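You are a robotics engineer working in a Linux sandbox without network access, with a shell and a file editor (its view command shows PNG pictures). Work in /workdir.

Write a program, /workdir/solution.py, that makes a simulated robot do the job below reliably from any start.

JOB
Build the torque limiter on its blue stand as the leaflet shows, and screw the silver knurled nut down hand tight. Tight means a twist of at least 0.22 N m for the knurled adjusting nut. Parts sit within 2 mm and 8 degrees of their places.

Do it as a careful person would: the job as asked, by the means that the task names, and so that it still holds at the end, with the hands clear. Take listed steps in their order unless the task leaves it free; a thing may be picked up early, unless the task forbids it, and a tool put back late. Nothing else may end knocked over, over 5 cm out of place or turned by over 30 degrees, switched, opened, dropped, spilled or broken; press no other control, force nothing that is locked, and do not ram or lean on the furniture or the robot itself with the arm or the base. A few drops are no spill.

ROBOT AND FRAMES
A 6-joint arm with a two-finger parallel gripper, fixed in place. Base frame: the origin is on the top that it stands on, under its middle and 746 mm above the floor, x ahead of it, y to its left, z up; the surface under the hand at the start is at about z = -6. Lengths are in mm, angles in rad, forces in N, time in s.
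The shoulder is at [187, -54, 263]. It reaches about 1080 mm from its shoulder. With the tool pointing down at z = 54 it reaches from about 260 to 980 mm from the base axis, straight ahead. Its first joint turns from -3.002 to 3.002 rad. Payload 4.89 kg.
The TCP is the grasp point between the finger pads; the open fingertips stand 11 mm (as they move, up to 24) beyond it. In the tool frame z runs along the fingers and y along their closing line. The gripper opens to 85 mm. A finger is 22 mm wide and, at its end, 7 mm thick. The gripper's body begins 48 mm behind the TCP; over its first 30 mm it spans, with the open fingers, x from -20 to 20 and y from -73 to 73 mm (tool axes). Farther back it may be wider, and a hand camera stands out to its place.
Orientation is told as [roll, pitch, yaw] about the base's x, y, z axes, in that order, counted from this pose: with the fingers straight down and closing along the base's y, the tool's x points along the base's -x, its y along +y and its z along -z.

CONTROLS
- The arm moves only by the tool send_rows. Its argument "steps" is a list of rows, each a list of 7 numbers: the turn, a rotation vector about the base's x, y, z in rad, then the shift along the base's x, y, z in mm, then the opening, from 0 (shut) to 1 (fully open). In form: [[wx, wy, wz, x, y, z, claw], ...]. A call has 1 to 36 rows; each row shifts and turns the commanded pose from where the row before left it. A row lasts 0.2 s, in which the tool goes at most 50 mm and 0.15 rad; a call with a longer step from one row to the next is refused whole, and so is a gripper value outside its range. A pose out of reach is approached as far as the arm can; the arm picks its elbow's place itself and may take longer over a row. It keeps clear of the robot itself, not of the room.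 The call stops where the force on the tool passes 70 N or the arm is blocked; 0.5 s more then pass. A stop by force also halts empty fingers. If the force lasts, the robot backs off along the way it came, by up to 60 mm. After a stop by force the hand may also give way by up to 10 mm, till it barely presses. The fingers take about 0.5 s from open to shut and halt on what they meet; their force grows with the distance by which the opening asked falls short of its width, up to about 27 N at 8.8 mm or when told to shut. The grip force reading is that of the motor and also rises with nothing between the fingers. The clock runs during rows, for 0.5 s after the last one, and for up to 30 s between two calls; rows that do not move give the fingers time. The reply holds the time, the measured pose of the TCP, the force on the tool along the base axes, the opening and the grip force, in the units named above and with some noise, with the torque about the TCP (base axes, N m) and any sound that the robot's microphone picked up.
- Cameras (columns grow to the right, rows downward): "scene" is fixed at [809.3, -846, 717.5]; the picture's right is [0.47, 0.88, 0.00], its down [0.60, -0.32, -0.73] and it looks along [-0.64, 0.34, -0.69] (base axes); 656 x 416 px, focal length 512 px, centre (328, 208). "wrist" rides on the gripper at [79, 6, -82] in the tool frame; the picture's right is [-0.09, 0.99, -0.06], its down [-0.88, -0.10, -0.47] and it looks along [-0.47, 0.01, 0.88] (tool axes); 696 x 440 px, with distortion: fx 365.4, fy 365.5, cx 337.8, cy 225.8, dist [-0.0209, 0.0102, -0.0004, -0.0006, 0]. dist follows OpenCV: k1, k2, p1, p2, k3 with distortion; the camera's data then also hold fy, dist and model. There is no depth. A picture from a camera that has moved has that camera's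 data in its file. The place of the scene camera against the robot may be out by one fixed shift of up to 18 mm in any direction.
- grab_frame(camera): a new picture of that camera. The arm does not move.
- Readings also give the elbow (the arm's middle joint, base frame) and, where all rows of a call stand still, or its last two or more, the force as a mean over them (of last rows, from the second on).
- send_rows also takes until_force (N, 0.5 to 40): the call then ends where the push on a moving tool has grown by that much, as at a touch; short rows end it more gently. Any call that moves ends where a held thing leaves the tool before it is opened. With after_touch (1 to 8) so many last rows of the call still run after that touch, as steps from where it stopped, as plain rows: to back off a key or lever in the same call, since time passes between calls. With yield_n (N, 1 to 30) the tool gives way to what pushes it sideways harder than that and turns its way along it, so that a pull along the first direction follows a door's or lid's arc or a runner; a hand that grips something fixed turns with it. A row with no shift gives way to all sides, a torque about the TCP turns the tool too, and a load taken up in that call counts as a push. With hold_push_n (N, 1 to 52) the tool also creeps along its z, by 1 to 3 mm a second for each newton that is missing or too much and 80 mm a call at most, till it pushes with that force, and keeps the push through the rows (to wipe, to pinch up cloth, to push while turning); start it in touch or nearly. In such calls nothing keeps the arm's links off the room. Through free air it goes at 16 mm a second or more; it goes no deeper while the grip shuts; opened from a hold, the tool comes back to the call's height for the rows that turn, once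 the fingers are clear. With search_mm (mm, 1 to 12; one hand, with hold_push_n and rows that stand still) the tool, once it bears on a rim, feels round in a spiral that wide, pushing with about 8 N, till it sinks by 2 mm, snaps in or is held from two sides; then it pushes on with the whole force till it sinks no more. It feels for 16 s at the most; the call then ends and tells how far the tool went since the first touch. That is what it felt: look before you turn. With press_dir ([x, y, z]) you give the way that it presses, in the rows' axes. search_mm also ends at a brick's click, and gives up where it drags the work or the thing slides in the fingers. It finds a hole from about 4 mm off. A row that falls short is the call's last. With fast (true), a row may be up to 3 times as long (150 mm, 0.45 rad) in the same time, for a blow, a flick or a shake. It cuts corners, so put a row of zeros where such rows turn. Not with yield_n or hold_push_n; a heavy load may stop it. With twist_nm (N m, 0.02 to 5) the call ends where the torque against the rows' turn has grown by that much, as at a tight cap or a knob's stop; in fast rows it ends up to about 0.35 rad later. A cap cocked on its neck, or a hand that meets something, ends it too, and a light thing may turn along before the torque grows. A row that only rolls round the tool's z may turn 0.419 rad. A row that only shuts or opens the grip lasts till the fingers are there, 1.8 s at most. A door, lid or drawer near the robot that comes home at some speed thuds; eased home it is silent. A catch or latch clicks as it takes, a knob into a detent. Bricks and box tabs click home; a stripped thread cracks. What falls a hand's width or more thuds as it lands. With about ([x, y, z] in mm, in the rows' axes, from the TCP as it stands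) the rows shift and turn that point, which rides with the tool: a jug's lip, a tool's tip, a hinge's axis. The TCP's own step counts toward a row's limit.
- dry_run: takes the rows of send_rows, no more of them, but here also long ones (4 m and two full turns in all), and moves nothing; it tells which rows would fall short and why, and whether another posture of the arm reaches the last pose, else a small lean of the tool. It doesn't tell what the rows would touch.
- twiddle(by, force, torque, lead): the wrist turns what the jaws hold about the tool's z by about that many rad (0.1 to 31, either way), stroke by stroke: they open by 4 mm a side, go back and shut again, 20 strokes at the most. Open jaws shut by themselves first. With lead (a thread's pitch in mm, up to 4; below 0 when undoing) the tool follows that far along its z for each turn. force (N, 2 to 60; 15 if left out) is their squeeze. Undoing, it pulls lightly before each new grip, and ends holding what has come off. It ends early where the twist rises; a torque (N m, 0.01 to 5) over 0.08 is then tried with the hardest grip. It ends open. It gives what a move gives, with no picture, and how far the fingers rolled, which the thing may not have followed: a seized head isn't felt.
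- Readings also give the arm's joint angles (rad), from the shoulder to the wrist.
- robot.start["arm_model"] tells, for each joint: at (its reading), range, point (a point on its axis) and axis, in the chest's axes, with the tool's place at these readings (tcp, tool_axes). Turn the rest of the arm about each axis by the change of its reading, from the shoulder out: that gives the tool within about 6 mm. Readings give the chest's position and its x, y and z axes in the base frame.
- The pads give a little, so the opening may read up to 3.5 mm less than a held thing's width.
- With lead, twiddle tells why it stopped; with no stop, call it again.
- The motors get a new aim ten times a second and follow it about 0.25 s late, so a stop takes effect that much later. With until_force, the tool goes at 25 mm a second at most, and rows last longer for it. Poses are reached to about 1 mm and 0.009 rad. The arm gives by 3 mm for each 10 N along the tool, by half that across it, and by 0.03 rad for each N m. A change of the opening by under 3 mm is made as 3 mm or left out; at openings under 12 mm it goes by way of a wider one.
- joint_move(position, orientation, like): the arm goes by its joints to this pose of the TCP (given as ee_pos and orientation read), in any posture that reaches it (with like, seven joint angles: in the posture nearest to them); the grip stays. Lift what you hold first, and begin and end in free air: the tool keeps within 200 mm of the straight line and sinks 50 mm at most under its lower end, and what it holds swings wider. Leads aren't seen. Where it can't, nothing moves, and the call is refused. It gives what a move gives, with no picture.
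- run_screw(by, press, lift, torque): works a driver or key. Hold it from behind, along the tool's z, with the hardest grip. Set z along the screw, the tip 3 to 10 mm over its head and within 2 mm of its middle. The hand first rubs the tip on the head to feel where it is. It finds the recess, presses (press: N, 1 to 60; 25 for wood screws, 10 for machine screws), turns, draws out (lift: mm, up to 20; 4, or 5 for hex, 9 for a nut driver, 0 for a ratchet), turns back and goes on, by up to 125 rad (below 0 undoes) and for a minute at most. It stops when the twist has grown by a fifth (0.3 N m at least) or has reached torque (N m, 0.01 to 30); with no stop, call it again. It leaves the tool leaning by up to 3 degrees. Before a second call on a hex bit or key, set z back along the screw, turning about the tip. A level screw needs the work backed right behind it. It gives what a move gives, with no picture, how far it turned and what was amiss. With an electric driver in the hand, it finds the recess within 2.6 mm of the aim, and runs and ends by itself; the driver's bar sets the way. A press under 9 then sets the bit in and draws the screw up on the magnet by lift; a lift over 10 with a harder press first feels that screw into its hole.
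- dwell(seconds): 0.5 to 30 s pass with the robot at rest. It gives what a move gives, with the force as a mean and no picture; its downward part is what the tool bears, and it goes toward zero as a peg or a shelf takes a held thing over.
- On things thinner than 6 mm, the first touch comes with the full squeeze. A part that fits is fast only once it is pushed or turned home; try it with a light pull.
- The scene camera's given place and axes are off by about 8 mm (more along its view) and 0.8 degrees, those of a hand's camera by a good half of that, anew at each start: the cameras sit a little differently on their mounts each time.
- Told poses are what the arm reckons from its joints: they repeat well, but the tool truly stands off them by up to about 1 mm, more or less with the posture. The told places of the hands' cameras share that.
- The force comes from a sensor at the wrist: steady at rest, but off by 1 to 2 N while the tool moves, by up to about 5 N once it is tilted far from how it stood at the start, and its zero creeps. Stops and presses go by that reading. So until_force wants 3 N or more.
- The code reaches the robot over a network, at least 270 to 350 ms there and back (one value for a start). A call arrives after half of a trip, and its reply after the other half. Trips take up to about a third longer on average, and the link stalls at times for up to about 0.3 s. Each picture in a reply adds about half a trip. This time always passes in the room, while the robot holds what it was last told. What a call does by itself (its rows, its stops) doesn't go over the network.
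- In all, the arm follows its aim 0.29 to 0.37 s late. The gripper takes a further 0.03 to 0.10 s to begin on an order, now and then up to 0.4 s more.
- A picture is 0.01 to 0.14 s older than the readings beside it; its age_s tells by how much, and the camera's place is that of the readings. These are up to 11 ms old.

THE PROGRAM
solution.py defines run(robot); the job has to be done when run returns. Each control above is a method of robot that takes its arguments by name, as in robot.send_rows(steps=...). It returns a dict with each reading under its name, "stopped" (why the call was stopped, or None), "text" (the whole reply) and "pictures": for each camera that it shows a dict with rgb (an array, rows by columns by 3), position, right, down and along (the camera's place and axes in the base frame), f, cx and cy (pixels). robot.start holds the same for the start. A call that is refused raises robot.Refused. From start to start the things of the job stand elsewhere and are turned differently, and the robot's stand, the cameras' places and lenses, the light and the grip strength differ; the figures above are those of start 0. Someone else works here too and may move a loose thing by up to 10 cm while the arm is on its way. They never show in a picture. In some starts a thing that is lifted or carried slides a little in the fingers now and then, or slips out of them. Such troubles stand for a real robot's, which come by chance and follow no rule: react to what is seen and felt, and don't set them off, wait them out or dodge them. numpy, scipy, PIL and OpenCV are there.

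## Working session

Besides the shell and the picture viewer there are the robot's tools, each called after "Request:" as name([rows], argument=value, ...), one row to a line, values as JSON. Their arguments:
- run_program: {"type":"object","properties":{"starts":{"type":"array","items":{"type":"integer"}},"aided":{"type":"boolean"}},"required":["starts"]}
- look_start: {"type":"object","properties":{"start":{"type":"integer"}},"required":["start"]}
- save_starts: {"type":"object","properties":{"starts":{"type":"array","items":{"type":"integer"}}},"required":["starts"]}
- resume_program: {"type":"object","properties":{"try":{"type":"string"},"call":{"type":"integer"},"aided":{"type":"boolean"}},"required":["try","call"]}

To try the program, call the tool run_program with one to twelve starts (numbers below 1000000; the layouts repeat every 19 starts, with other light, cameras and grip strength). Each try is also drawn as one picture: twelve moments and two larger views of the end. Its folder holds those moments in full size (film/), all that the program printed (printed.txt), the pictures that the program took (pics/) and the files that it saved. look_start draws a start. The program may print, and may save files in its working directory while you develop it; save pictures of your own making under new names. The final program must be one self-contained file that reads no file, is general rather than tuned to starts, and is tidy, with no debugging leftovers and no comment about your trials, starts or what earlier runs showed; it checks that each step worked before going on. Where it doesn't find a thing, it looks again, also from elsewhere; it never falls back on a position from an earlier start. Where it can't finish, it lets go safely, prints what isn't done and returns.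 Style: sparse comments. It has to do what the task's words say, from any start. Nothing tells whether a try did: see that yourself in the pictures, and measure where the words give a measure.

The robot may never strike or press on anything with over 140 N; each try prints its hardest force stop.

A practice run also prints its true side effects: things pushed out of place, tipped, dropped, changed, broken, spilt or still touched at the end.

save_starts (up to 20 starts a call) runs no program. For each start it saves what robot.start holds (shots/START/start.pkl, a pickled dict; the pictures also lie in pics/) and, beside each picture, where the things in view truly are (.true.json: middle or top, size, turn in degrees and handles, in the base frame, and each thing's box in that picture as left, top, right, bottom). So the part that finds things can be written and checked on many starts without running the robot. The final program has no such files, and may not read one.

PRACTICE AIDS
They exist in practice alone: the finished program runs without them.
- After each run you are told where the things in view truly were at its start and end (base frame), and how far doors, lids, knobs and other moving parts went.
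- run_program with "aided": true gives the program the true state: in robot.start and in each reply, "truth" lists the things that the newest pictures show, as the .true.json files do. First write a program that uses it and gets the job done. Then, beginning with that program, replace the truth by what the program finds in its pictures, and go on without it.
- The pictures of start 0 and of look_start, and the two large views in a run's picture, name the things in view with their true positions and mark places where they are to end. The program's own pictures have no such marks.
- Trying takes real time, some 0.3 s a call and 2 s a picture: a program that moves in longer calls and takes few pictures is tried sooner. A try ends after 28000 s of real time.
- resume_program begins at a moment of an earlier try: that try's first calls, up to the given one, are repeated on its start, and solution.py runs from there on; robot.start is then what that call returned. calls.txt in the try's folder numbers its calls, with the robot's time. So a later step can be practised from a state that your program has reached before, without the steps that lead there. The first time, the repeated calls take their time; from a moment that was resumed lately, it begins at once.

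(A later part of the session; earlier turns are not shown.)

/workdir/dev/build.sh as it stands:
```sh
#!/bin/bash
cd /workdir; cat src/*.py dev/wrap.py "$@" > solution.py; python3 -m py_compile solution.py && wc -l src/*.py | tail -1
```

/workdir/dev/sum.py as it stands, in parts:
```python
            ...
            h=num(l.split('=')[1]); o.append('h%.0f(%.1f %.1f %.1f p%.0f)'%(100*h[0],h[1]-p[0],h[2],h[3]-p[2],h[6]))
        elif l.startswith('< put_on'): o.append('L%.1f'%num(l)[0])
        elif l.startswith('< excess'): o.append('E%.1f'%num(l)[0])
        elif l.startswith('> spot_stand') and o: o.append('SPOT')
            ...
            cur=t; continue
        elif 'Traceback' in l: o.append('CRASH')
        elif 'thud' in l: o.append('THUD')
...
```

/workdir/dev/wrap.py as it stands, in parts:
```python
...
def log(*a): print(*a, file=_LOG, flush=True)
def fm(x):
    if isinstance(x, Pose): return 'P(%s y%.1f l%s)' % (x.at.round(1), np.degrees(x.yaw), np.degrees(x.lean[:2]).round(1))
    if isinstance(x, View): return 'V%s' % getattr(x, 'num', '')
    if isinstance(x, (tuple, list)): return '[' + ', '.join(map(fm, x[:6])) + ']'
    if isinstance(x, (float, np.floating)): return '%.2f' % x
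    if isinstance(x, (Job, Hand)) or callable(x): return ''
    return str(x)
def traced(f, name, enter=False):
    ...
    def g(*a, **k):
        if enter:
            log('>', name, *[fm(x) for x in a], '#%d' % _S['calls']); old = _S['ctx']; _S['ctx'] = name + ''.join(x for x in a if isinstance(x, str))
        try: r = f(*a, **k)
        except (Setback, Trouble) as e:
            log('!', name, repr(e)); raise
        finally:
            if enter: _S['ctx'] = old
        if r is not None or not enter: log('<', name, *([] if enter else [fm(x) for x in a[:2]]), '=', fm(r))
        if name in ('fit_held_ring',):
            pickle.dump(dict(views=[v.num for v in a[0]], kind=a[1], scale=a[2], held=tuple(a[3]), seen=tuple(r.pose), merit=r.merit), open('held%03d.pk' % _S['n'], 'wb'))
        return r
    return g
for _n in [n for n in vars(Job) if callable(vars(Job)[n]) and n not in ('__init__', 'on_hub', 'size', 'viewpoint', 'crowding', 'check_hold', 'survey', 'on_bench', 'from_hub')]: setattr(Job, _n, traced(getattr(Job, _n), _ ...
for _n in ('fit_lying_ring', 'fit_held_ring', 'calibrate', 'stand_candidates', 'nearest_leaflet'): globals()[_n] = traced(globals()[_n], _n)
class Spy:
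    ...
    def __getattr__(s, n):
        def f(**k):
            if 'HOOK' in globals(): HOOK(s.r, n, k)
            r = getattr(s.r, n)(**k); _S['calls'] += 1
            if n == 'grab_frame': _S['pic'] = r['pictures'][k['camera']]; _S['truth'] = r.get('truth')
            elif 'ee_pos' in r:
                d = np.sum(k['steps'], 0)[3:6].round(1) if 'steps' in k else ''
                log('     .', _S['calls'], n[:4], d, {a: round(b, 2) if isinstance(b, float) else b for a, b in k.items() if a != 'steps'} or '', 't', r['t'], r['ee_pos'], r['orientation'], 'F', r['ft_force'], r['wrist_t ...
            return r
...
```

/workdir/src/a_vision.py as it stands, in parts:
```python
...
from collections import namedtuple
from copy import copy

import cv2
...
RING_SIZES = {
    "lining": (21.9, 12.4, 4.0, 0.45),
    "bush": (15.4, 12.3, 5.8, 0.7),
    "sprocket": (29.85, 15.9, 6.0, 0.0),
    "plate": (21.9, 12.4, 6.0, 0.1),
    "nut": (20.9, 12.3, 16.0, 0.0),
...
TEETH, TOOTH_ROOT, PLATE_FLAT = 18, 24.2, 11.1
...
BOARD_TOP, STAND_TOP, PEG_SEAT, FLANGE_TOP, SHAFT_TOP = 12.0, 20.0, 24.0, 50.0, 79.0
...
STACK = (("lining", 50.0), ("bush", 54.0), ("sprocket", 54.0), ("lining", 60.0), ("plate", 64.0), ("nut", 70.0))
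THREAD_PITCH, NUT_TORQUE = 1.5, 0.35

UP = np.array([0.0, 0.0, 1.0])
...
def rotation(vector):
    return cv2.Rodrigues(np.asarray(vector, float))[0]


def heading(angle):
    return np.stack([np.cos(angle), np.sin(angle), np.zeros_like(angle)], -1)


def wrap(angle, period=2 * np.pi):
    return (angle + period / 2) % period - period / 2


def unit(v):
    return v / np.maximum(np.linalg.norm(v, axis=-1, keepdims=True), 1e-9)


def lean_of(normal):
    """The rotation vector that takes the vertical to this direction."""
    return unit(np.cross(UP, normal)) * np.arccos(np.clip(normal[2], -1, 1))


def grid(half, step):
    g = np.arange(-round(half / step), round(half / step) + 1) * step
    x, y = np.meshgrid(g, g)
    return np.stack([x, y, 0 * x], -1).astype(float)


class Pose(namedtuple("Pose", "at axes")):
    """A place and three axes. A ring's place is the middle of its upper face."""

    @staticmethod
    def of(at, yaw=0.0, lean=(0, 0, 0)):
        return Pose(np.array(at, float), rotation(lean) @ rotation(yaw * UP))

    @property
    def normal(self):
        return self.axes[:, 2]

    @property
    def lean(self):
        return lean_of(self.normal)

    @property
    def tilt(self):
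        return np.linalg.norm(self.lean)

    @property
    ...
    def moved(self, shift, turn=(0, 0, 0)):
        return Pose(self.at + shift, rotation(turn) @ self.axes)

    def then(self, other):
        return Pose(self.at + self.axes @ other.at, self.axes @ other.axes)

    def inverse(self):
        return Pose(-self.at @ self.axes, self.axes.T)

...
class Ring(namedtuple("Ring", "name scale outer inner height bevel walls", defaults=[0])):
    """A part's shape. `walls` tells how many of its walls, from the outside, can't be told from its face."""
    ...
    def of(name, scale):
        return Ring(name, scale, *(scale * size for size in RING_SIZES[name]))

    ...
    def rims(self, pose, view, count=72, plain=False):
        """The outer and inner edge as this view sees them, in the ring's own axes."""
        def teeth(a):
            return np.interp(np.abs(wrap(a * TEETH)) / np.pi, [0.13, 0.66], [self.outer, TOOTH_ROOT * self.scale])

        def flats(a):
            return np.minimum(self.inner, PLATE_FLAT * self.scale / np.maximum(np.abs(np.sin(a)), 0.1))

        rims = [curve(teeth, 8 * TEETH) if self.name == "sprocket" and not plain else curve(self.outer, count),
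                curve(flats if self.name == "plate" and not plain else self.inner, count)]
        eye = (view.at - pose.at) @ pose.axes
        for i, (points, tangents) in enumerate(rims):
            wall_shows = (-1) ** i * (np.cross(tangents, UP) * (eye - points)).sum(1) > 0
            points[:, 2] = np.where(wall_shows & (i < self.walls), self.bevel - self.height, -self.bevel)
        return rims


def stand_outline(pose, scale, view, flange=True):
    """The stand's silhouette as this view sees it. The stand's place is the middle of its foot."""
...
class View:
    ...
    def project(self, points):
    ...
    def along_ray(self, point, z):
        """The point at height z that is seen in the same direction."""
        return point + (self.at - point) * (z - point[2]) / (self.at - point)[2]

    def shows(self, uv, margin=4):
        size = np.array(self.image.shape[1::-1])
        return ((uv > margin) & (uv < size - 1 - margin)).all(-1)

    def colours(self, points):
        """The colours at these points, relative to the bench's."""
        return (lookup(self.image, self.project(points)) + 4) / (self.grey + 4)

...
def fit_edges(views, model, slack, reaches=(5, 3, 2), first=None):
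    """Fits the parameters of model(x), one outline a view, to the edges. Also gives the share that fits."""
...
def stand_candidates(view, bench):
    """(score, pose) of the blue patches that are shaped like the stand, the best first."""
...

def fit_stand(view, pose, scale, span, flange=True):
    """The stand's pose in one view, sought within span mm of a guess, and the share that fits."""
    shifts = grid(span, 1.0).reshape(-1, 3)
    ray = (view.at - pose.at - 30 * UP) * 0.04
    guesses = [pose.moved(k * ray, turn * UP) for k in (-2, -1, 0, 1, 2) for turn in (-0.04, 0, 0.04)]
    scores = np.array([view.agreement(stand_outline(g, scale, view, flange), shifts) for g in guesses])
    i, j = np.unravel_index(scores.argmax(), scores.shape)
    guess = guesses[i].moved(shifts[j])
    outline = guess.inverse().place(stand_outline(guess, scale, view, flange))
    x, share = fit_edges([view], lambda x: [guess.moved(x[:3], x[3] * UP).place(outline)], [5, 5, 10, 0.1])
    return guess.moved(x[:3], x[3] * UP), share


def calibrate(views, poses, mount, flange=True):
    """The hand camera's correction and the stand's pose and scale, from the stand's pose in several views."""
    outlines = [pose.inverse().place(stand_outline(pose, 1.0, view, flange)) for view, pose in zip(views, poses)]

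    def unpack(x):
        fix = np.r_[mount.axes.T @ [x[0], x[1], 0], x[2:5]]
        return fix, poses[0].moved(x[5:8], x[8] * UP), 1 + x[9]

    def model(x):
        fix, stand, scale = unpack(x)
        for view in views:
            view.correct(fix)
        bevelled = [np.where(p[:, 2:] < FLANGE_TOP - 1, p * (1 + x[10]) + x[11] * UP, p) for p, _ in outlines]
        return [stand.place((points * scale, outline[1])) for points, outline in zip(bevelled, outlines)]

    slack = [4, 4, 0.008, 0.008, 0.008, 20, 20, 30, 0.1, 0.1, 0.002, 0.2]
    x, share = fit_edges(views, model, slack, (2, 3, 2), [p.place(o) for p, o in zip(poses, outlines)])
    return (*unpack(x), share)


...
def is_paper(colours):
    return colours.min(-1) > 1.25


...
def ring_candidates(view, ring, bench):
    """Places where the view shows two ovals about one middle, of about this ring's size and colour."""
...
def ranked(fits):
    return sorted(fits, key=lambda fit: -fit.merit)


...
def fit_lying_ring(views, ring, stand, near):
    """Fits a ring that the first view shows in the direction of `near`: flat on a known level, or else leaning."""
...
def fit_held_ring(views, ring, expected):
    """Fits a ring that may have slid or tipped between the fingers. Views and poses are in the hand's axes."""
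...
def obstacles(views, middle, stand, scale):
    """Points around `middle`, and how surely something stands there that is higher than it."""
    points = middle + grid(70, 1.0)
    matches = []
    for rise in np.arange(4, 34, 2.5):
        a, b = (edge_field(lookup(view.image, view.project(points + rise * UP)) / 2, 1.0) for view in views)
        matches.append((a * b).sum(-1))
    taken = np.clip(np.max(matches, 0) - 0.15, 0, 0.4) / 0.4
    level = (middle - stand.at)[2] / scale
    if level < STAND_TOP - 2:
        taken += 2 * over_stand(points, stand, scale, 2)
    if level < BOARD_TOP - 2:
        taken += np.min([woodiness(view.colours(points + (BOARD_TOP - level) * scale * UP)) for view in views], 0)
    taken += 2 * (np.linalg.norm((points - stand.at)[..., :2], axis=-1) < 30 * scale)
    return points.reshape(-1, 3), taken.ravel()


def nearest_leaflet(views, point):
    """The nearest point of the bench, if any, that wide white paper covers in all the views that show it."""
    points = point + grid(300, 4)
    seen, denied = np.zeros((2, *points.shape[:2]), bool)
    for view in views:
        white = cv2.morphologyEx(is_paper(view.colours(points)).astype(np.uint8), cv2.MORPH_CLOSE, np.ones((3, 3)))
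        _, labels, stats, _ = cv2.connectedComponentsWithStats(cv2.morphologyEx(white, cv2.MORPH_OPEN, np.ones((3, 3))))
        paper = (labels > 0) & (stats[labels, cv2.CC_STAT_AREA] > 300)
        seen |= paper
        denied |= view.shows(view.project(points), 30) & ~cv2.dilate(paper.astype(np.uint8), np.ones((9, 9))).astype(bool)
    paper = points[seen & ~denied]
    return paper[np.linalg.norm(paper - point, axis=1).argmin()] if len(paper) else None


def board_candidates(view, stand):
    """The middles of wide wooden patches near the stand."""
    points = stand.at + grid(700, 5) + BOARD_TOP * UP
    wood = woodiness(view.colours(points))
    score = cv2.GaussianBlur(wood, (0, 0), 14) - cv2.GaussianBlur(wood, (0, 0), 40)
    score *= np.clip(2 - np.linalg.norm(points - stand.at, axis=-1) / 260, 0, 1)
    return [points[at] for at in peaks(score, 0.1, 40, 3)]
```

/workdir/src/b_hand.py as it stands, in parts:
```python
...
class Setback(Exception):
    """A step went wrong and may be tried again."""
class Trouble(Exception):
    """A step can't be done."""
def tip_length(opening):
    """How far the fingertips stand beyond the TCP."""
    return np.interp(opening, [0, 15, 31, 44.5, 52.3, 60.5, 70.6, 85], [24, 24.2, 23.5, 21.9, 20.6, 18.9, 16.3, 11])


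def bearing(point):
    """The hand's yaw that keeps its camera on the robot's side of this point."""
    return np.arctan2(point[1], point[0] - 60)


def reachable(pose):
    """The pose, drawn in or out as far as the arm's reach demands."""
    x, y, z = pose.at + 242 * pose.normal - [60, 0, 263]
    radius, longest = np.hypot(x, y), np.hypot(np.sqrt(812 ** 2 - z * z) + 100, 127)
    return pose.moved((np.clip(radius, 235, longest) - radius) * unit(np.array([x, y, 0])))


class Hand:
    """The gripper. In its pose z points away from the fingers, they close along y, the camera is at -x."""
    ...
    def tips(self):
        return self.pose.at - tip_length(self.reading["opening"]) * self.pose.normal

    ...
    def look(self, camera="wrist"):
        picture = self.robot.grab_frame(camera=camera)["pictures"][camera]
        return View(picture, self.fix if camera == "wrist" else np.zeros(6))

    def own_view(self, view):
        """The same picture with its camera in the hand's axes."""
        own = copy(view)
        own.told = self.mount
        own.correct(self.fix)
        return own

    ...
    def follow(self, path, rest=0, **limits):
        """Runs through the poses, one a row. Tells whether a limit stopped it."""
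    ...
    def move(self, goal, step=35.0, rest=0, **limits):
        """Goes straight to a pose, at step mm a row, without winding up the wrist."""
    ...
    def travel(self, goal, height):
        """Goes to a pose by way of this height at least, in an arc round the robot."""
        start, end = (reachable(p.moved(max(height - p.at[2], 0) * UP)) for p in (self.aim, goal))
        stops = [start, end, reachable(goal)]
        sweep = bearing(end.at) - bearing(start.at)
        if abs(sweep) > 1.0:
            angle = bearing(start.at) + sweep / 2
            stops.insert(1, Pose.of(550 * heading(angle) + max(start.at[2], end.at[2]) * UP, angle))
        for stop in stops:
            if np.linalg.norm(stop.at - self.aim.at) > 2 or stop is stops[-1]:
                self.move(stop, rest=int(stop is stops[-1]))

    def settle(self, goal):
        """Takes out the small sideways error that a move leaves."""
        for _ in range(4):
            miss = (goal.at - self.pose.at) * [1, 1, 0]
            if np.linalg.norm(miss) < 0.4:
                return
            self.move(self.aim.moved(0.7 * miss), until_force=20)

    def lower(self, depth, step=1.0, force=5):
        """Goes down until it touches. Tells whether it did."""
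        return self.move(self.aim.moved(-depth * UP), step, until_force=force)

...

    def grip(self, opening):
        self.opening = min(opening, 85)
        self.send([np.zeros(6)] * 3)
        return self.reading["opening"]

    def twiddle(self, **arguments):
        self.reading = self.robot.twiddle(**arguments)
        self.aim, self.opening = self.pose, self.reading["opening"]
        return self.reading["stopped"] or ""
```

```bash
cd /workdir && python3 - <<'EOF'
p='src/a_vision.py'; s=open(p).read()
a=s.index("def nearest_leaflet"); b=s.index("def board_candidates")
s=s[:a]+'''def nearest_leaflet(views, point):
    """The nearest point of the bench, if any, that wide white paper covers in the first view that shows it."""
    points = point + grid(300, 4)
    covered, shown = np.zeros((2, *points.shape[:2]), bool)
    for view in views:
        white = is_paper(view.colours(points)).astype(np.uint8)
        for cleaning in (cv2.MORPH_CLOSE, cv2.MORPH_OPEN):
            white = cv2.morphologyEx(white, cleaning, np.ones((3, 3)))
        _, labels, stats, _ = cv2.connectedComponentsWithStats(white)
        covered |= (labels > 0) & (stats[labels, cv2.CC_STAT_AREA] > 300) & ~shown
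        shown |= view.shows(view.project(points), 30)
    paper = points[covered]
    return paper[np.linalg.norm(paper - point, axis=1).argmin()] if len(paper) else None


'''+s[b:]
s=s.replace("THREAD_PITCH, NUT_TORQUE = 1.5, 0.35\n","THREAD_PITCH = 1.5\n# Twists asked for in turn, in N m: the later ones are for fingers that slip on the nut before the first is reached.\nNUT_TWISTS = (0.35, 0.35, 0.35, 0.35, 0.29, 0.25)\n")
s=s.replace('''def lean_of(normal):''','''def flat_distance(a, b):
    return np.linalg.norm((a - b)[..., :2], axis=-1)


def lean_of(normal):''')
s=s.replace("(np.linalg.norm((points - stand.at)[..., :2], axis=-1) < 30 * scale)","(flat_distance(points, stand.at) < 30 * scale)")
open(p,'w').write(s)

p='src/b_hand.py'; s=open(p).read()
a=s.index("    def lower("); b=s.index("    def grip(")
s=s[:a]+'''    def approach(self, goal):
        """Goes to a pose along the fingers, feeling its way. Tells how far short of it something stopped them."""
        near = goal.moved(min((self.aim.at - goal.at) @ goal.normal, 22) * goal.normal)
        if not self.move(near, 5, until_force=8):
            self.settle(near)
            self.move(self.aim.moved((goal.at - self.pose.at) @ goal.normal * goal.normal), 2, until_force=5)
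        return (self.pose.at - goal.at) @ goal.normal

    def wriggle(self, axis, rise, step, sway, **limits):
        """Goes up or down while twisting to and fro about an upright axis, so that a close fit doesn't jam."""
        count = 4 * int(abs(rise) / step / 4 + 1)
        offset = Pose(self.aim.at - axis, self.aim.axes)
        return self.follow([Pose.of(axis + rise * k / count * UP, sway * np.sin(k * np.pi / 4)).then(offset)
                            for k in range(1, count + 1)], **limits)

    def feel(self, lowest):
        """The height of what lies under the fingertips, read while they press on it; `lowest` if there is nothing."""
        if self.move(self.aim.moved((lowest - self.tips[2]) * UP), 1.5, until_force=5):
            self.move(self.aim.moved(-2.5 * UP), 1.0, rest=2, until_force=30)
        return self.tips[2]

'''+s[b:]
s=s.replace('''    @property
    def force(self):
        return np.array(self.reading["ft_force"], float)

''','')
s=s.replace('''        stops = [start, end, reachable(goal)]
        sweep = bearing(end.at) - bearing(start.at)
        if abs(sweep) > 1.0:
            angle = bearing(start.at) + sweep / 2
            stops.insert(1, Pose.of(550 * heading(angle) + max(start.at[2], end.at[2]) * UP, angle))
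        for stop in stops:
            if np.linalg.norm(stop.at - self.aim.at) > 2 or stop is stops[-1]:
                self.move(stop, rest=int(stop is stops[-1]))
''','''        if start.at[2] > self.aim.at[2] + 2:
            self.move(start)
        if abs(bearing(end.at) - bearing(start.at)) > 1.2:
            angle = (bearing(start.at) + bearing(end.at)) / 2
            self.move(Pose.of(500 * heading(angle) + end.at[2] * UP, angle))
        if end.at[2] > goal.at[2] + 2:
            self.move(end)
        self.move(reachable(goal), rest=1)
''')
open(p,'w').write(s)
EOF
cat > src/c_job.py <<'EOF'


# ---------------------------------------------------------------- the job

Sighting = namedtuple("Sighting", "pose views paper")

# Corners of the camera, the knuckles and the wrist in the hand's axes.
HULL = np.array([[-110, 45, 70], [-110, -45, 70], [-70, 0, 70], [20, 75, 48], [20, -75, 48], [-20, 75, 48],
                 [-20, -75, 48], [0, 45, 10], [0, -45, 10], [55, 0, 130], [60, 0, 240], [-60, 0, 240]], float)
SEATED = 1.5


class Job:
    def __init__(self, robot):
        self.hand = Hand(robot)
        self.scene = self.hand.look("scene")
        self.stand, self.scale = Pose.of(self.hand.pose.at * [1, 1, 0] - 5 * UP), 1.0
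        self.boards = []
        self.lost_at = []
        self.failed_yaws = []

    def on_hub(self, level):
        return self.stand.at + level * self.scale * UP

    @property
    def carry_height(self):
        return self.on_hub(105)[2] + 30

    @property
    def survey_height(self):
        return self.stand.at[2] + 315

    def viewpoint(self, target, height, turn=0.0, aside=0.0):
        """The upright pose at this height from which the camera sees the target clear of the fingers."""
        camera = self.hand.mount
        slant = np.arctan2(camera.normal[0], -camera.normal[2]) - 0.17
        drop = height - target[2]
        behind = camera.at[0] + (drop + camera.at[2]) * np.tan(slant)
        return Pose.of(target, bearing(target) + turn).then(Pose.of([-behind, aside - camera.at[1], drop]))

    def look_from(self, pose):
        self.hand.travel(pose, max(pose.at[2], self.hand.aim.at[2]))
        return self.hand.look()

    def crowding(self, pose, target, paper=None):
        """How far the hand would reach into the bench, the hub or the leaning leaflet, or out of the arm's range."""
        points = pose.at + HULL @ pose.axes.T
        height = points[:, 2] - self.stand.at[2]
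        depths = [20 - height, np.minimum(45 - flat_distance(points, self.stand.at), 90 * self.scale - height)]
        if paper is not None:
            depths.append((points - paper) @ unit((paper - target) * [1, 1, 0]) + 20 - 0.45 * height)
        return max(np.max(depths), 0) + flat_distance(reachable(pose).at, pose.at)

    # ---- the stand

    def stand_guesses(self):
        """Where the stand may be: by the scene camera, then by looking round close to the robot."""
        bench, middle = self.stand.at[2], bearing(self.stand.at)
        yield from stand_candidates(self.hand.look("scene"), bench)[:1]
        for sweep in (0, 0.4, -0.4):
            for turn in (0, 1.5):
                view = self.look_from(self.viewpoint(540 * heading(middle + sweep), self.survey_height + 60, turn))
                yield from stand_candidates(view, bench)[:1]
            yield from stand_candidates(self.hand.look("scene"), bench)[:2]

    def spot_stand(self):
        """Gives a picture of the stand from high up, and its rough pose."""
        hand, bench = self.hand, self.stand.at[2]
        for score, guess in self.stand_guesses():
            viewpoint = reachable(self.viewpoint(guess.at, self.survey_height))
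            if score < 0.6:
                hand.travel(hand.aim.moved((self.survey_height - hand.aim.at[2]) * UP), 0)
                if hand.move(viewpoint, 5, until_force=10):
                    continue
            view = self.look_from(viewpoint)
            for score, pose in stand_candidates(view, bench)[:1]:
                if score > 0.62:
                    pose, _ = fit_stand(view, pose, self.scale)
                    return view, Pose(view.along_ray(pose.at, bench), pose.axes)
        raise Trouble("the blue stand wasn't found")

    def measure_stand(self):
        """Measures the stand and the hand camera against each other, then the height by touch."""
        hand = self.hand
        hand.opening, hand.fix = 85, np.zeros(6)
        view, guess = self.spot_stand()
        views, yaw = [view], bearing(guess.at)
        for turn, height, ahead in ((0, 215, -20), (1.9, 128, 35), (0, 128, 15), (-1.9, 128, 35)):
            hand.move(reachable(Pose.of(guess.at, yaw + turn).then(Pose.of([ahead, 0, height]))), rest=1)
            views.append(hand.look())
        fix, stand, scale, share = calibrate(views, [fit_stand(view, guess, 1.0)[0] for view in views], hand.mount)
        if share < 0.8:
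            raise Setback("the pictures of the stand don't agree")
        top = stand.at + SHAFT_TOP * scale * UP
        hand.opening = 0
        hand.move(Pose.of(top + 42 * UP, yaw), rest=1)
        rise = hand.feel(top[2] - 16) - top[2]
        hand.move(Pose.of(top + 50 * UP, yaw))
        if abs(rise) > 14:
            raise Setback("the shaft wasn't felt where it was seen")
        hand.fix = fix + np.r_[rise * UP @ hand.mount.axes, 0, 0, 0]
        self.stand, self.scale = stand.moved(rise * UP), scale
        self.boards = [stand.at + unit(place - stand.at) * min(flat_distance(place, stand.at), 280)
                       for place in board_candidates(self.scene, self.stand)]

    def check_stand(self):
        """Looks at the stand from close by and follows it if it has moved. Gives the picture."""
        guess = self.stand
        for _ in range(3):
            view = self.look_from(self.viewpoint(guess.at + FLANGE_TOP * UP, self.carry_height))
            share, seen = follow_stand(view, guess, self.scale)
            if share > 0.55:
                if flat_distance(seen.at, self.stand.at) > 1.0 or abs(wrap(seen.yaw - self.stand.yaw)) > 0.02:
                    self.stand = seen
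                return view
            _, guess = follow_stand(*self.spot_stand(), self.scale)
        raise Trouble("the stand can't be made out")

    # ---- finding a part

    def inspect(self, ring, guess, far_views):
        """Measures a ring from close by."""
        place = guess.at * [1, 1, 0] + self.stand.at * UP
        paper = nearest_leaflet([*far_views, self.scene], place)

        def pair(turn):
            return [self.viewpoint(guess.at, self.carry_height, turn, aside) for aside in (30, -30)]

        def cost(turn):
            sight = np.linspace(guess.at, [pose.then(self.hand.mount).at for pose in pair(turn)], 30)[:12]
            hidden = np.maximum(40 - flat_distance(sight, self.stand.at), 0).mean()
            return max(self.crowding(pose, place, paper) for pose in pair(turn)) + 5 * hidden + 8 * abs(turn)

        views = [self.look_from(pose) for pose in pair(min(np.linspace(-2.7, 2.7, 11), key=cost))]
        merit, pose = fit_lying_ring(views, ring, self.stand, guess.at)
        return Sighting(pose, views, paper) if merit > 0.6 else None

    def find(self, ring):
        """Searches from above places that are known to be free, two views at a time, so prints don't deceive."""
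        self.hand.opening = 85
        places = self.lost_at + self.boards[:1] + [self.stand.at] + self.boards[1:2]
        for turn, place in product((0, 1.0, -1.0, 2.6), places):
            views = [self.look_from(self.viewpoint(place, self.survey_height - 40, turn, aside)) for aside in (45, -45)]
            for order in (views, views[::-1]):
                candidates = ring_candidates(order[0], ring, self.stand.at[2])
                for merit, pose in ranked(fit_lying_ring(order, ring, self.stand, near) for near in candidates)[:2]:
                    sighting = merit > 0.58 and self.inspect(ring, pose, views)
                    if sighting:
                        return sighting
        raise Trouble(f"the {ring.name} wasn't found")

    # ---- taking it

    def plan_grasp(self, ring, sighting):
        pose = sighting.pose
        middle = pose.at - ring.height / 2 * pose.normal
        on_peg = pose.tilt < 0.2 and abs(pose.at[2] - ring.height - self.on_hub(PEG_SEAT)[2]) < 2.5
        overhangs = on_peg and ring.name != "bush"
        depth = min(ring.height + (2.5 if overhangs else -0.3), 12) - ring.height / 2
        yaws = bearing(pose.at) + np.arange(-16, 17) * np.pi / TEETH
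        if ring.name == "sprocket":
            yaws += wrap(pose.yaw - yaws, 2 * np.pi / TEETH)
        points, taken = obstacles(sighting.views, middle - depth * UP, self.stand, self.scale)

        def cost(grasp):
            x, y, _ = np.abs((points - middle) @ rotation(grasp.yaw * UP)).T
            under_fingers = (x < 13) & (np.abs(y - ring.outer - 10) < 6)
            turn = abs(wrap(grasp.yaw - bearing(pose.at)))
            failures = sum(abs(wrap(grasp.yaw - yaw, np.pi)) < 0.3 for yaw in self.failed_yaws)
            return (self.crowding(grasp, pose.at, sighting.paper) + 50 * taken[under_fingers].mean() + 15 * failures
                    + 4 * turn + 100 * (turn > 2.85) + 60 * abs(grasp.axes[:, 1] @ pose.normal))

        back = Pose.of((tip_length(ring.width) - depth) * UP)
        return min((Pose.of(middle, yaw, pose.lean / 2).then(back) for yaw in yaws), key=cost)

    def holds(self, ring):
        return self.hand.opening < ring.width - 5 and -4 < self.hand.reading["opening"] - ring.width < 2.5

    def check_hold(self, ring):
        if not self.holds(ring):
            raise Setback("it isn't between the fingers")

    def close_on(self, ring, grasp):
        if self.hand.approach(grasp) > max(2.5, 0.35 * ring.height):
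            raise Setback("something is in the fingers' way")
        self.hand.grip(ring.width - 14)
        self.check_hold(ring)

    def pick(self, ring):
        """Finds the part and lifts it. Gives its pose in the hand."""
        hand = self.hand
        sighting = self.find(ring)
        grasp = self.plan_grasp(ring, sighting)
        hand.opening = ring.width + 10
        hand.travel(grasp.moved(80 * grasp.normal), self.carry_height)
        self.failed_yaws.append(grasp.yaw)
        self.close_on(ring, grasp)
        self.failed_yaws = []
        held = hand.pose.inverse().then(sighting.pose)
        if ring.name == "plate":
            hand.wriggle(sighting.pose.at, 8, 0.26, 0.17)
        hand.move(hand.aim.moved(14 * UP), 3)
        self.check_hold(ring)
        return Pose.of(held.at * [1, 0, 1], held.yaw, held.lean * [0, 1, 0])

    def grasp_on_shaft(self, ring, top, yaw):
        depth = min(ring.height - 0.3, 0.65 * RING_SIZES["nut"][2])
        return Pose.of([*self.stand.at[:2], top + tip_length(ring.width) - depth], yaw)

    def take_off(self, ring, top, turn):
        """Takes a part that is stuck at this height off the shaft again. Gives its pose in the hand."""
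        hand = self.hand
        grasp = self.grasp_on_shaft(ring, top, bearing(self.stand.at) + turn)
        hand.move(hand.aim.moved(6 * UP))
        hand.opening = ring.width + 20
        hand.move(grasp.moved((ring.height + 6) * UP), rest=3)
        self.close_on(ring, grasp)
        held = Pose.of((top - hand.pose.at[2]) * UP)
        if ring.name == "nut":
            hand.twiddle(by=-25, force=30, lead=-THREAD_PITCH * self.scale)
            hand.grip(ring.width - 14)
        hand.wriggle(self.stand.at, self.on_hub(SHAFT_TOP)[2] + ring.height + 6 - top, 0.8, 0.04, until_force=15)
        self.check_hold(ring)
        return held

    # ---- putting it on

    def put_down(self, ring):
        """Lays the held part flat on the end of the stand's foot."""
        hand = self.hand
        yaw = bearing(self.stand.at) + wrap(self.stand.yaw - bearing(self.stand.at), np.pi)
        spot = self.on_hub(STAND_TOP) - (33 * self.scale + ring.outer) * heading(yaw)
        goal = Pose.of(spot + tip_length(ring.width) * UP, yaw)
        hand.travel(goal.moved(80 * UP), self.carry_height)
        hand.move(goal, 3, until_force=10)
        hand.grip(ring.width + 10)

    def carry(self, ring, held):
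        """Brings the part just above the shaft, by how it is seen to sit in the fingers. Gives that pose."""
        hand = self.hand
        views = [self.check_stand()]
        hand.move(Pose.of([*self.stand.at[:2], self.carry_height], bearing(self.stand.at) + 0.3), rest=1)
        views.append(hand.look())
        self.check_hold(ring)
        merit, held = fit_held_ring([hand.own_view(view) for view in views], ring, held)
        yaw = bearing(self.stand.at) + held.yaw
        if ring.name == "plate":
            yaw += wrap(self.stand.yaw - yaw, np.pi)
        above = Pose.of(self.on_hub(SHAFT_TOP) + (ring.height + 3) * UP, yaw).then(held.inverse())
        if merit < 0.4 or held.tilt > 0.6 or self.crowding(above, self.stand.at) > 10:
            self.put_down(ring)
            raise Setback("it sat badly in the fingers and was laid down")
        hand.move(above.moved(12 * UP))
        hand.move(above, 3, until_force=8)
        hand.settle(above)
        return held

    def put_on(self, ring, seat, held):
        """Works the part down the shaft and lets go. Gives the height of its top at that moment."""
        hand = self.hand
        way = self.on_hub(seat)[2] + ring.height - hand.pose.then(held).at[2]
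        sway = {"plate": 0.04, "nut": 0.0}.get(ring.name, 0.14)
        hand.wriggle(self.stand.at, way - 1, 0.7, sway, until_force=9)
        self.check_hold(ring)
        hand.grip(ring.width + 10)
        return hand.pose.then(held).at[2]

    def press_on(self, ring, seat, top):
        """Presses on the part, which is no higher than `top`, on both sides of the shaft. Gives its height."""
        hand = self.hand
        gap = (38 if ring.name == "sprocket" else 28) * self.scale
        above = Pose.of([*self.stand.at[:2], top + 5 + tip_length(gap)], hand.aim.yaw)
        hand.travel(above, above.at[2])
        hand.grip(gap)
        hand.settle(above)
        return hand.feel(self.on_hub(seat)[2] + ring.height - 3.5)

    def screw_down(self, nut, top):
        """Turns the nut till it resists. Tells whether it does."""
        hand = self.hand
        for twist in NUT_TWISTS:
            grasp = self.grasp_on_shaft(nut, top, bearing(self.stand.at))
            hand.move(grasp, until_force=15)
            hand.settle(grasp)
            before = hand.pose.at[2]
            if "torque asked" in hand.twiddle(by=9, force=20, torque=twist, lead=THREAD_PITCH * self.scale):
                return True
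            top = max(top + hand.pose.at[2] - before, self.on_hub(STACK[-1][1])[2] + nut.height)
        return False

    def add(self, ring, seat):
        """Puts one part in its place and makes sure by touch that it is there."""
        hand, home = self.hand, self.on_hub(seat)[2] + ring.height
        self.lost_at, self.failed_yaws, top = [], [], -np.inf
        for attempt in range(10):
            fast = ring.name != "nut"
            try:
                held = self.take_off(ring, top, 0.8 * (-1) ** attempt) if top > home - SEATED else self.pick(ring)
                top = self.put_on(ring, seat, self.carry(ring, held))
                fast = fast or self.screw_down(ring, top)
            except Setback as setback:
                print(f"The {ring.name} has to be taken again: {setback}")
                self.let_go(ring)
                self.lost_at = [hand.tips * [1, 1, 0] + self.stand.at * UP]
                if flat_distance(hand.tips, self.stand.at) > 45:
                    top = -np.inf
                    continue
                self.check_stand()
                top = self.on_hub(SHAFT_TOP)[2] + ring.height + 4
            top = self.press_on(ring, seat, max(top, home))
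            if fast and abs(top - home) < SEATED:
                return
        raise Trouble(f"the {ring.name} couldn't be put in its place")

    def let_go(self, ring):
        low = self.hand.tips[2] < self.on_hub(PEG_SEAT + 8)[2]
        if self.holds(ring) and not low and flat_distance(self.hand.tips, self.stand.at) > 10:
            self.put_down(ring)
        self.hand.grip(max(self.hand.opening, ring.width + 10))

    def withdraw(self):
        hand = self.hand
        hand.move(reachable(hand.aim.moved(max(self.carry_height + 60 - hand.aim.at[2], 0) * UP)))

    def prepare(self):
        for _ in range(4):
            try:
                return self.measure_stand()
            except Setback as setback:
                print(f"The stand has to be measured again: {setback}")
        raise Trouble("the stand couldn't be measured")


def run(robot):
    job, left = Job(robot), list(STACK)
    try:
        job.prepare()
        while left:
            name, seat = left[0]
            job.add(Ring.of(name, job.scale), seat)
            del left[0]
        print("The torque limiter is built and its nut is tight.")
    except (Setback, Trouble, robot.Refused) as trouble:
        print(f"Not finished: {trouble}. Still to be fitted: {', '.join(name for name, _ in left)}.")
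        with suppress(Setback, robot.Refused):
            job.let_go(Ring.of(left[0][0], job.scale))
    with suppress(Setback, robot.Refused):
        job.withdraw()
EOF
python3 - <<'EOF'
p='/workdir/src/a_vision.py'; s=open(p).read()
s=s.replace("from copy import copy\n","from contextlib import suppress\nfrom copy import copy\nfrom itertools import product\n")
s=s.replace('''def fit_stand(view, pose, scale, span, flange=True):
    """The stand's pose in one view, sought within span mm of a guess, and the share that fits."""
    shifts = grid(span, 1.0)''','''def fit_stand(view, pose, scale):
    """The stand's pose in one view, sought round a rough guess, and the share that fits."""
    shifts = grid(14, 1.0)''')
s=s.replace("stand_outline(g, scale, view, flange)","stand_outline(g, scale, view)").replace("stand_outline(guess, scale, view, flange)","stand_outline(guess, scale, view)").replace("stand_outline(pose, 1.0, view, flange)","stand_outline(pose, 1.0, view)")
s=s.replace('''def calibrate(views, poses, mount, flange=True):''','''def follow_stand(view, guess, scale):
    """The share that fits and the stand's pose on the bench, by the outline of its foot close to a guess."""
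    outline = guess.inverse().place(stand_outline(guess, scale, view, flange=False))
    x, share = fit_edges([view], lambda x: [guess.moved(x * [1, 1, 0], x * UP).place(outline)], [3, 3, 0.05])
    return share, guess.moved(x * [1, 1, 0], x * UP)


def calibrate(views, poses, mount):''')
s=s.replace("return fix, poses[0].moved(x[5:8], x[8] * UP), 1 + x[9]","return fix, poses[0].moved(x[5:8], x[8] * UP), float(1 + x[9])")
open(p,'w').write(s)
p='/workdir/dev/wrap.py'; s=open(p).read()
s=s.replace("    if isinstance(x, Pose):","    if isinstance(x, Ring): return x.name\n    if isinstance(x, Pose):",1)
s=s.replace("''.join(x for x in a if isinstance(x, str))","''.join(x.name for x in a if isinstance(x, Ring))")
a=s.index("        if name in ('fit_held_ring',)"); b=s.index("        return r\n    return g"); s=s[:a]+s[b:]
s=s.replace("'survey', 'on_bench', 'from_hub'","'look_from', 'holds', 'stand_guesses', 'grasp_on_shaft'").replace("'nearest_leaflet')","'nearest_leaflet', 'follow_stand')")
s=s.replace("        if r is not None or not enter: log(","        if name in ('put_on', 'press_on'): log('< rel', name, '%.1f' % (r - a[0].on_hub(a[2])[2] - a[1].height))\n        if name == 'follow_stand': log('< rel stand %.2f' % r[0], (r[1].at - a[1].at)[:2].round(1), '%.1f' % np.degrees(wrap(r[1].yaw - a[1].yaw)))\n        if r is not None or not enter: log(")
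s=s.replace("{a: round(b, 2) if isinstance(b, float) else b for a, b in k.items() if a != 'steps'} or ''","*['%s%.3g' % (a[0], b) for a, b in k.items() if a != 'steps']").replace("(r['stopped'] or '')[:70]","(r['stopped'] or '').replace('stopped in ', '').replace('the force on the tool', 'F')[:38]")
open(p,'w').write(s)
p='/workdir/dev/sum.py'; s=open(p).read()
s=s.replace("'< put_on'","'< rel put_on'").replace("'< excess'","'< rel press_on'").replace("t[8:70]","re.sub(r'stopped in |the force on the tool |; the comm.*','',t[8:])[:42]")
s=s.replace("        elif 'Traceback'","        elif l.startswith('< rel stand'):\n            x=num(l)\n            if x[0]<.75 or (x[1]**2+x[2]**2)**.5>.7: o.append('S'+str(x))\n        elif ' twid ' in l: o.append('tw'+('!' if 'twist' in l else ''))\n        elif 'Traceback'")
open(p,'w').write(s)
EOF
dev/build.sh
```

```text
 1040 total
```

Request:
run_program(starts=[96,97,99,100,107,108,111,110])

```text
start 96: the program ran to its end; ended at 631 s after 247 calls; force stops 0; side effects: none; picture: runs/011_start96/film.png
truly, at the start (base frame, mm): limiter stand middle [548.0, -229.0, 38.0], turned -133.0 degrees; friction lining middle [724.0, -195.0, 24.0], turned -15.0 degrees; bronze centre bush middle [820.0, -188.0, 25.0], turned -4.0 degrees; plate sprocket middle [731.0, -291.0, 25.0], turned -177.0 degrees; friction lining middle [826.0, -283.0, 24.0], turned 25.0 degrees; pressure plate middle [739.0, -388.0, 25.0], turned 53.0 degrees; knurled adjusting nut middle [863.0, -425.0, 18.0], turned 145.0 degrees; coupling leaflet middle [204.0, -597.0, 136.0], turned 176.0 degrees; coupling stand middle [388.0, -332.0, 47.0], turned 136.0 degrees; scrap tray middle [136.0, -423.0, 9.0], turned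 176.0 degrees; upper coupling hub middle [193.0, -307.0, 25.0], turned 176.0 degrees
truly, at the end (base frame, mm): limiter stand middle [548.0, -229.0, 38.0], turned -133.0 degrees; friction lining middle [548.0, -229.0, 62.0], turned -18.0 degrees; plate sprocket middle [549.0, -229.0, 57.0], turned 172.0 degrees; pressure plate middle [548.0, -229.0, 68.0], turned 47.0 degrees; knurled adjusting nut middle [548.0, -229.0, 79.0], turned -89.0 degrees; coupling stand middle [388.0, -332.0, 47.0], turned 136.0 degrees; parts board middle [779.0, -288.0, 11.0], turned -176.0 degrees; new spider middle [200.0, -217.0, 18.0], turned 176.0 degrees; limiter leaflet middle [673.0, -603.0, 136.0], turned 176.0 degrees; parts board middle [149.0, -258.0, 7.0], turned 176.0 degrees
The torque limiter is built and its nut is tight.

start 97: the program ran to its end; ended at 654 s after 252 calls; force stops 0; side effects: none; picture: runs/011_start97/film.png
truly, at the start (base frame, mm): limiter stand middle [722.0, -441.0, 34.0], turned 37.0 degrees; friction lining middle [633.0, -296.0, 20.0], turned 173.0 degrees; bronze centre bush middle [451.0, -394.0, 21.0], turned 136.0 degrees; plate sprocket middle [580.0, -370.0, 22.0], turned -19.0 degrees; friction lining middle [505.0, -317.0, 20.0], turned 128.0 degrees; pressure plate middle [529.0, -448.0, 22.0], turned -29.0 degrees; knurled adjusting nut middle [502.0, -515.0, 2.0], turned -49.0 degrees; wooden mallet middle [473.0, -29.0, 25.0], turned 64.0 degrees; lid middle [362.0, 130.0, 145.0], turned -66.0 degrees; bench oil can middle [362.0, 130.0, 74.0], turned -66.0 degrees; limiter leaflet middle [780.0, -145.0, 132.0], turned -33.0 degrees
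truly, at the end (base frame, mm): limiter stand middle [722.0, -441.0, 34.0], turned 37.0 degrees; friction lining middle [722.0, -442.0, 58.0], turned 173.0 degrees; plate sprocket middle [722.0, -442.0, 52.0], turned -7.0 degrees; pressure plate middle [721.0, -442.0, 63.0], turned -144.0 degrees; knurled adjusting nut middle [722.0, -441.0, 74.0], turned 121.0 degrees; parts board middle [551.0, -346.0, 8.0], turned -39.0 degrees; coupling stand middle [869.0, -598.0, 43.0], turned 6.0 degrees; limiter leaflet middle [780.0, -145.0, 132.0], turned -33.0 degrees
The sprocket has to be taken again: stopped in row 3: the held thing left the tool; the commanded pose is now the measured one
The torque limiter is built and its nut is tight.

start 99: the program ran to its end; ended at 601 s after 237 calls; force stops 0; side effects: none; picture: runs/011_start99/film.png
truly, at the start (base frame, mm): limiter stand middle [434.0, -263.0, 42.0], turned -99.0 degrees; friction lining middle [665.0, -261.0, 28.0], turned -165.0 degrees; bronze centre bush middle [761.0, -270.0, 29.0], turned 158.0 degrees; plate sprocket middle [656.0, -355.0, 29.0], turned -25.0 degrees; friction lining middle [643.0, -453.0, 28.0], turned 0.0 degrees; pressure plate middle [751.0, -366.0, 29.0], turned -144.0 degrees; knurled adjusting nut middle [773.0, -492.0, 21.0], turned -150.0 degrees; parts board middle [703.0, -361.0, 14.0], turned 174.0 degrees; coupling stand middle [255.0, -346.0, 50.0], turned -172.0 degrees
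truly, at the end (base frame, mm): limiter stand middle [434.0, -263.0, 42.0], turned -98.0 degrees; friction lining middle [434.0, -263.0, 66.0], turned -169.0 degrees; plate sprocket middle [434.0, -263.0, 61.0], turned -22.0 degrees; pressure plate middle [434.0, -263.0, 71.0], turned -100.0 degrees; knurled adjusting nut middle [434.0, -263.0, 83.0], turned 175.0 degrees; coupling stand middle [255.0, -346.0, 50.0], turned -172.0 degrees; parts board middle [702.0, -365.0, 14.0], turned 179.0 degrees; limiter leaflet middle [579.0, -619.0, 126.0], turned 176.0 degrees; upper coupling hub middle [56.0, -281.0, 29.0], turned 174.0 degrees
The torque limiter is built and its nut is tight.

start 100: the program ran to its end; ended at 598 s after 240 calls; force stops 0; side effects: none; picture: runs/011_start100/film.png
truly, at the start (base frame, mm): limiter stand middle [871.0, -78.0, 33.0], turned -160.0 degrees; friction lining middle [710.0, 31.0, 20.0], turned 180.0 degrees; bronze centre bush middle [619.0, -135.0, 21.0], turned -164.0 degrees; plate sprocket middle [708.0, -55.0, 21.0], turned 167.0 degrees; friction lining middle [623.0, -51.0, 20.0], turned -170.0 degrees; pressure plate middle [703.0, -139.0, 21.0], turned 21.0 degrees; knurled adjusting nut middle [893.0, -190.0, 3.0], turned -145.0 degrees; parts board middle [665.0, -53.0, 9.0], turned -3.0 degrees
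truly, at the end (base frame, mm): limiter stand middle [870.0, -78.0, 33.0], turned -160.0 degrees; plate sprocket middle [870.0, -78.0, 49.0], turned 171.0 degrees; friction lining middle [870.0, -78.0, 54.0], turned -172.0 degrees; pressure plate middle [870.0, -78.0, 58.0], turned 20.0 degrees; knurled adjusting nut middle [870.0, -78.0, 69.0], turned 30.0 degrees; coupling stand middle [1071.0, -106.0, 47.0], turned -17.0 degrees; parts board middle [674.0, -49.0, 9.0], turned -9.0 degrees; limiter leaflet middle [764.0, 195.0, 120.0], turned -8.0 degrees
The torque limiter is built and its nut is tight.

start 107: the program ran to its end; ended at 818 s after 302 calls; force stops 0; side effects: none; picture: runs/011_start107/film.png
truly, at the start (base frame, mm): limiter stand middle [471.0, -107.0, 31.0], turned -40.0 degrees; friction lining middle [672.0, -191.0, 18.0], turned 170.0 degrees; bronze centre bush middle [767.0, -22.0, 19.0], turned 171.0 degrees; plate sprocket middle [676.0, -106.0, 19.0], turned 18.0 degrees; friction lining middle [764.0, -110.0, 18.0], turned 175.0 degrees; pressure plate middle [680.0, -19.0, 19.0], turned -149.0 degrees; knurled adjusting nut middle [546.0, -317.0, 1.0], turned 96.0 degrees
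truly, at the end (base frame, mm): limiter stand middle [399.0, -119.0, 31.0], turned -47.0 degrees; friction lining middle [399.0, -119.0, 53.0], turned 153.0 degrees; plate sprocket middle [399.0, -120.0, 48.0], turned -8.0 degrees; pressure plate middle [399.0, -120.0, 58.0], turned 135.0 degrees; knurled adjusting nut middle [399.0, -119.0, 68.0], turned 22.0 degrees; coupling stand middle [298.0, -268.0, 44.0], turned 175.0 degrees; new spider middle [103.0, -198.0, 13.0], turned -171.0 degrees; upper coupling hub middle [117.0, -282.0, 22.0], turned -171.0 degrees; parts board middle [720.0, -107.0, 6.0], turned 178.0 degrees; parts board middle [65.0, -247.0, 3.0], turned -171.0 degrees; limiter leaflet middle [664.0, -461.0, 122.0], turned -168.0 degrees
The stand has to be measured again: the pictures of the stand don't agree
The torque limiter is built and its nut is tight.

start 108: the program ran to its end; ended at 626 s after 233 calls; force stops 1, the hardest at 70 N; side effects: none; picture: runs/011_start108/film.png
truly, at the start (base frame, mm): limiter stand middle [542.0, -157.0, 38.0], turned -26.0 degrees; friction lining middle [692.0, -31.0, 24.0], turned 14.0 degrees; bronze centre bush middle [787.0, -6.0, 25.0], turned -163.0 degrees; plate sprocket middle [716.0, -123.0, 25.0], turned -161.0 degrees; friction lining middle [809.0, -101.0, 24.0], turned 7.0 degrees; pressure plate middle [738.0, -221.0, 25.0], turned 52.0 degrees; knurled adjusting nut middle [828.0, 18.0, 17.0], turned 90.0 degrees; coupling leaflet middle [277.0, -516.0, 134.0], turned -168.0 degrees; coupling stand middle [340.0, -197.0, 44.0], turned -172.0 degrees; upper coupling hub middle [181.0, -235.0, 24.0], turned -168.0 degrees; limiter leaflet middle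 [721.0, -401.0, 134.0], turned -169.0 degrees; scrap tray middle [165.0, -367.0, 9.0], turned -168.0 degrees; new spider middle [165.0, -158.0, 15.0], turned -168.0 degrees; parts board middle [131.0, -205.0, 5.0], turned -168.0 degrees
truly, at the end (base frame, mm): limiter stand middle [541.0, -157.0, 38.0], turned -26.0 degrees; friction lining middle [541.0, -157.0, 63.0], turned 6.0 degrees; plate sprocket middle [542.0, -158.0, 57.0], turned -178.0 degrees; pressure plate middle [541.0, -158.0, 68.0], turned -27.0 degrees; knurled adjusting nut middle [541.0, -157.0, 80.0], turned 59.0 degrees; coupling stand middle [340.0, -197.0, 44.0], turned -172.0 degrees; parts board middle [763.0, -113.0, 10.0], turned -166.0 degrees; limiter leaflet middle [721.0, -401.0, 134.0], turned -169.0 degrees; upper coupling hub middle [181.0, -235.0, 24.0], turned -168.0 degrees; new spider middle [165.0, -158.0, 15.0], turned -168.0 degrees
The torque limiter is built and its nut is tight.

start 111: the program ran to its end; ended at 576 s after 213 calls; force stops 0; side effects: none; picture: runs/011_start111/film.png
truly, at the start (base frame, mm): limiter stand middle [767.0, -417.0, 39.0], turned 70.0 degrees; friction lining middle [546.0, -378.0, 25.0], turned -28.0 degrees; bronze centre bush middle [485.0, -307.0, 26.0], turned -59.0 degrees; plate sprocket middle [619.0, -316.0, 26.0], turned -45.0 degrees; friction lining middle [690.0, -251.0, 25.0], turned 115.0 degrees; pressure plate middle [558.0, -244.0, 26.0], turned -7.0 degrees; knurled adjusting nut middle [481.0, -384.0, 16.0], turned -173.0 degrees; parts board middle [588.0, -280.0, 12.0], turned -49.0 degrees
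truly, at the end (base frame, mm): limiter stand middle [767.0, -417.0, 39.0], turned 70.0 degrees; bronze centre bush middle [767.0, -417.0, 58.0], turned -55.0 degrees; plate sprocket middle [767.0, -417.0, 58.0], turned -50.0 degrees; friction lining middle [690.0, -251.0, 25.0], turned 115.0 degrees; pressure plate middle [558.0, -245.0, 26.0], turned -13.0 degrees; knurled adjusting nut middle [481.0, -384.0, 16.0], turned -173.0 degrees; parts board middle [588.0, -280.0, 12.0], turned -49.0 degrees; limiter leaflet middle [828.0, -113.0, 135.0], turned -43.0 degrees; coupling stand middle [895.0, -560.0, 45.0], turned -39.0 degrees
Not finished: the lining wasn't found. Still to be fitted: lining, plate, nut.

start 110: the program ran to its end; ended at 641 s after 268 calls; force stops 0; side effects: none; picture: runs/011_start110/film.png
truly, at the start (base frame, mm): limiter stand middle [206.0, 429.0, 33.0], turned 31.0 degrees; friction lining middle [60.0, 544.0, 20.0], turned 125.0 degrees; bronze centre bush middle [35.0, 631.0, 21.0], turned 118.0 degrees; plate sprocket middle [146.0, 567.0, 21.0], turned 84.0 degrees; friction lining middle [234.0, 587.0, 20.0], turned -69.0 degrees; pressure plate middle [123.0, 654.0, 21.0], turned 154.0 degrees; knurled adjusting nut middle [74.0, 738.0, 2.0], turned 22.0 degrees; limiter leaflet middle [420.0, 626.0, 129.0], turned -79.0 degrees; coupling stand middle [254.0, 270.0, 42.0], turned -65.0 degrees; parts board middle [134.0, 610.0, 7.0], turned -75.0 degrees; coupling leaflet middle [541.0, 165.0, 129.0], turned -78.0 degrees
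truly, at the end (base frame, mm): limiter stand middle [205.0, 428.0, 33.0], turned 31.0 degrees; friction lining middle [205.0, 429.0, 56.0], turned 113.0 degrees; plate sprocket middle [206.0, 429.0, 51.0], turned 77.0 degrees; pressure plate middle [205.0, 428.0, 61.0], turned -147.0 degrees; knurled adjusting nut middle [205.0, 428.0, 72.0], turned -12.0 degrees; coupling stand middle [254.0, 270.0, 42.0], turned -65.0 degrees; parts board middle [132.0, 609.0, 7.0], turned -78.0 degrees; limiter leaflet middle [420.0, 626.0, 129.0], turned -79.0 degrees; upper coupling hub middle [265.0, 73.0, 25.0], turned -78.0 degrees; new spider middle [177.0, 54.0, 15.0], turned -78.0 degrees; coupling leaflet middle [541.0, 165.0, 129.0], turned -78.0 degrees
The sprocket has to be taken again: it isn't between the fingers
The torque limiter is built and its nut is tight.
```

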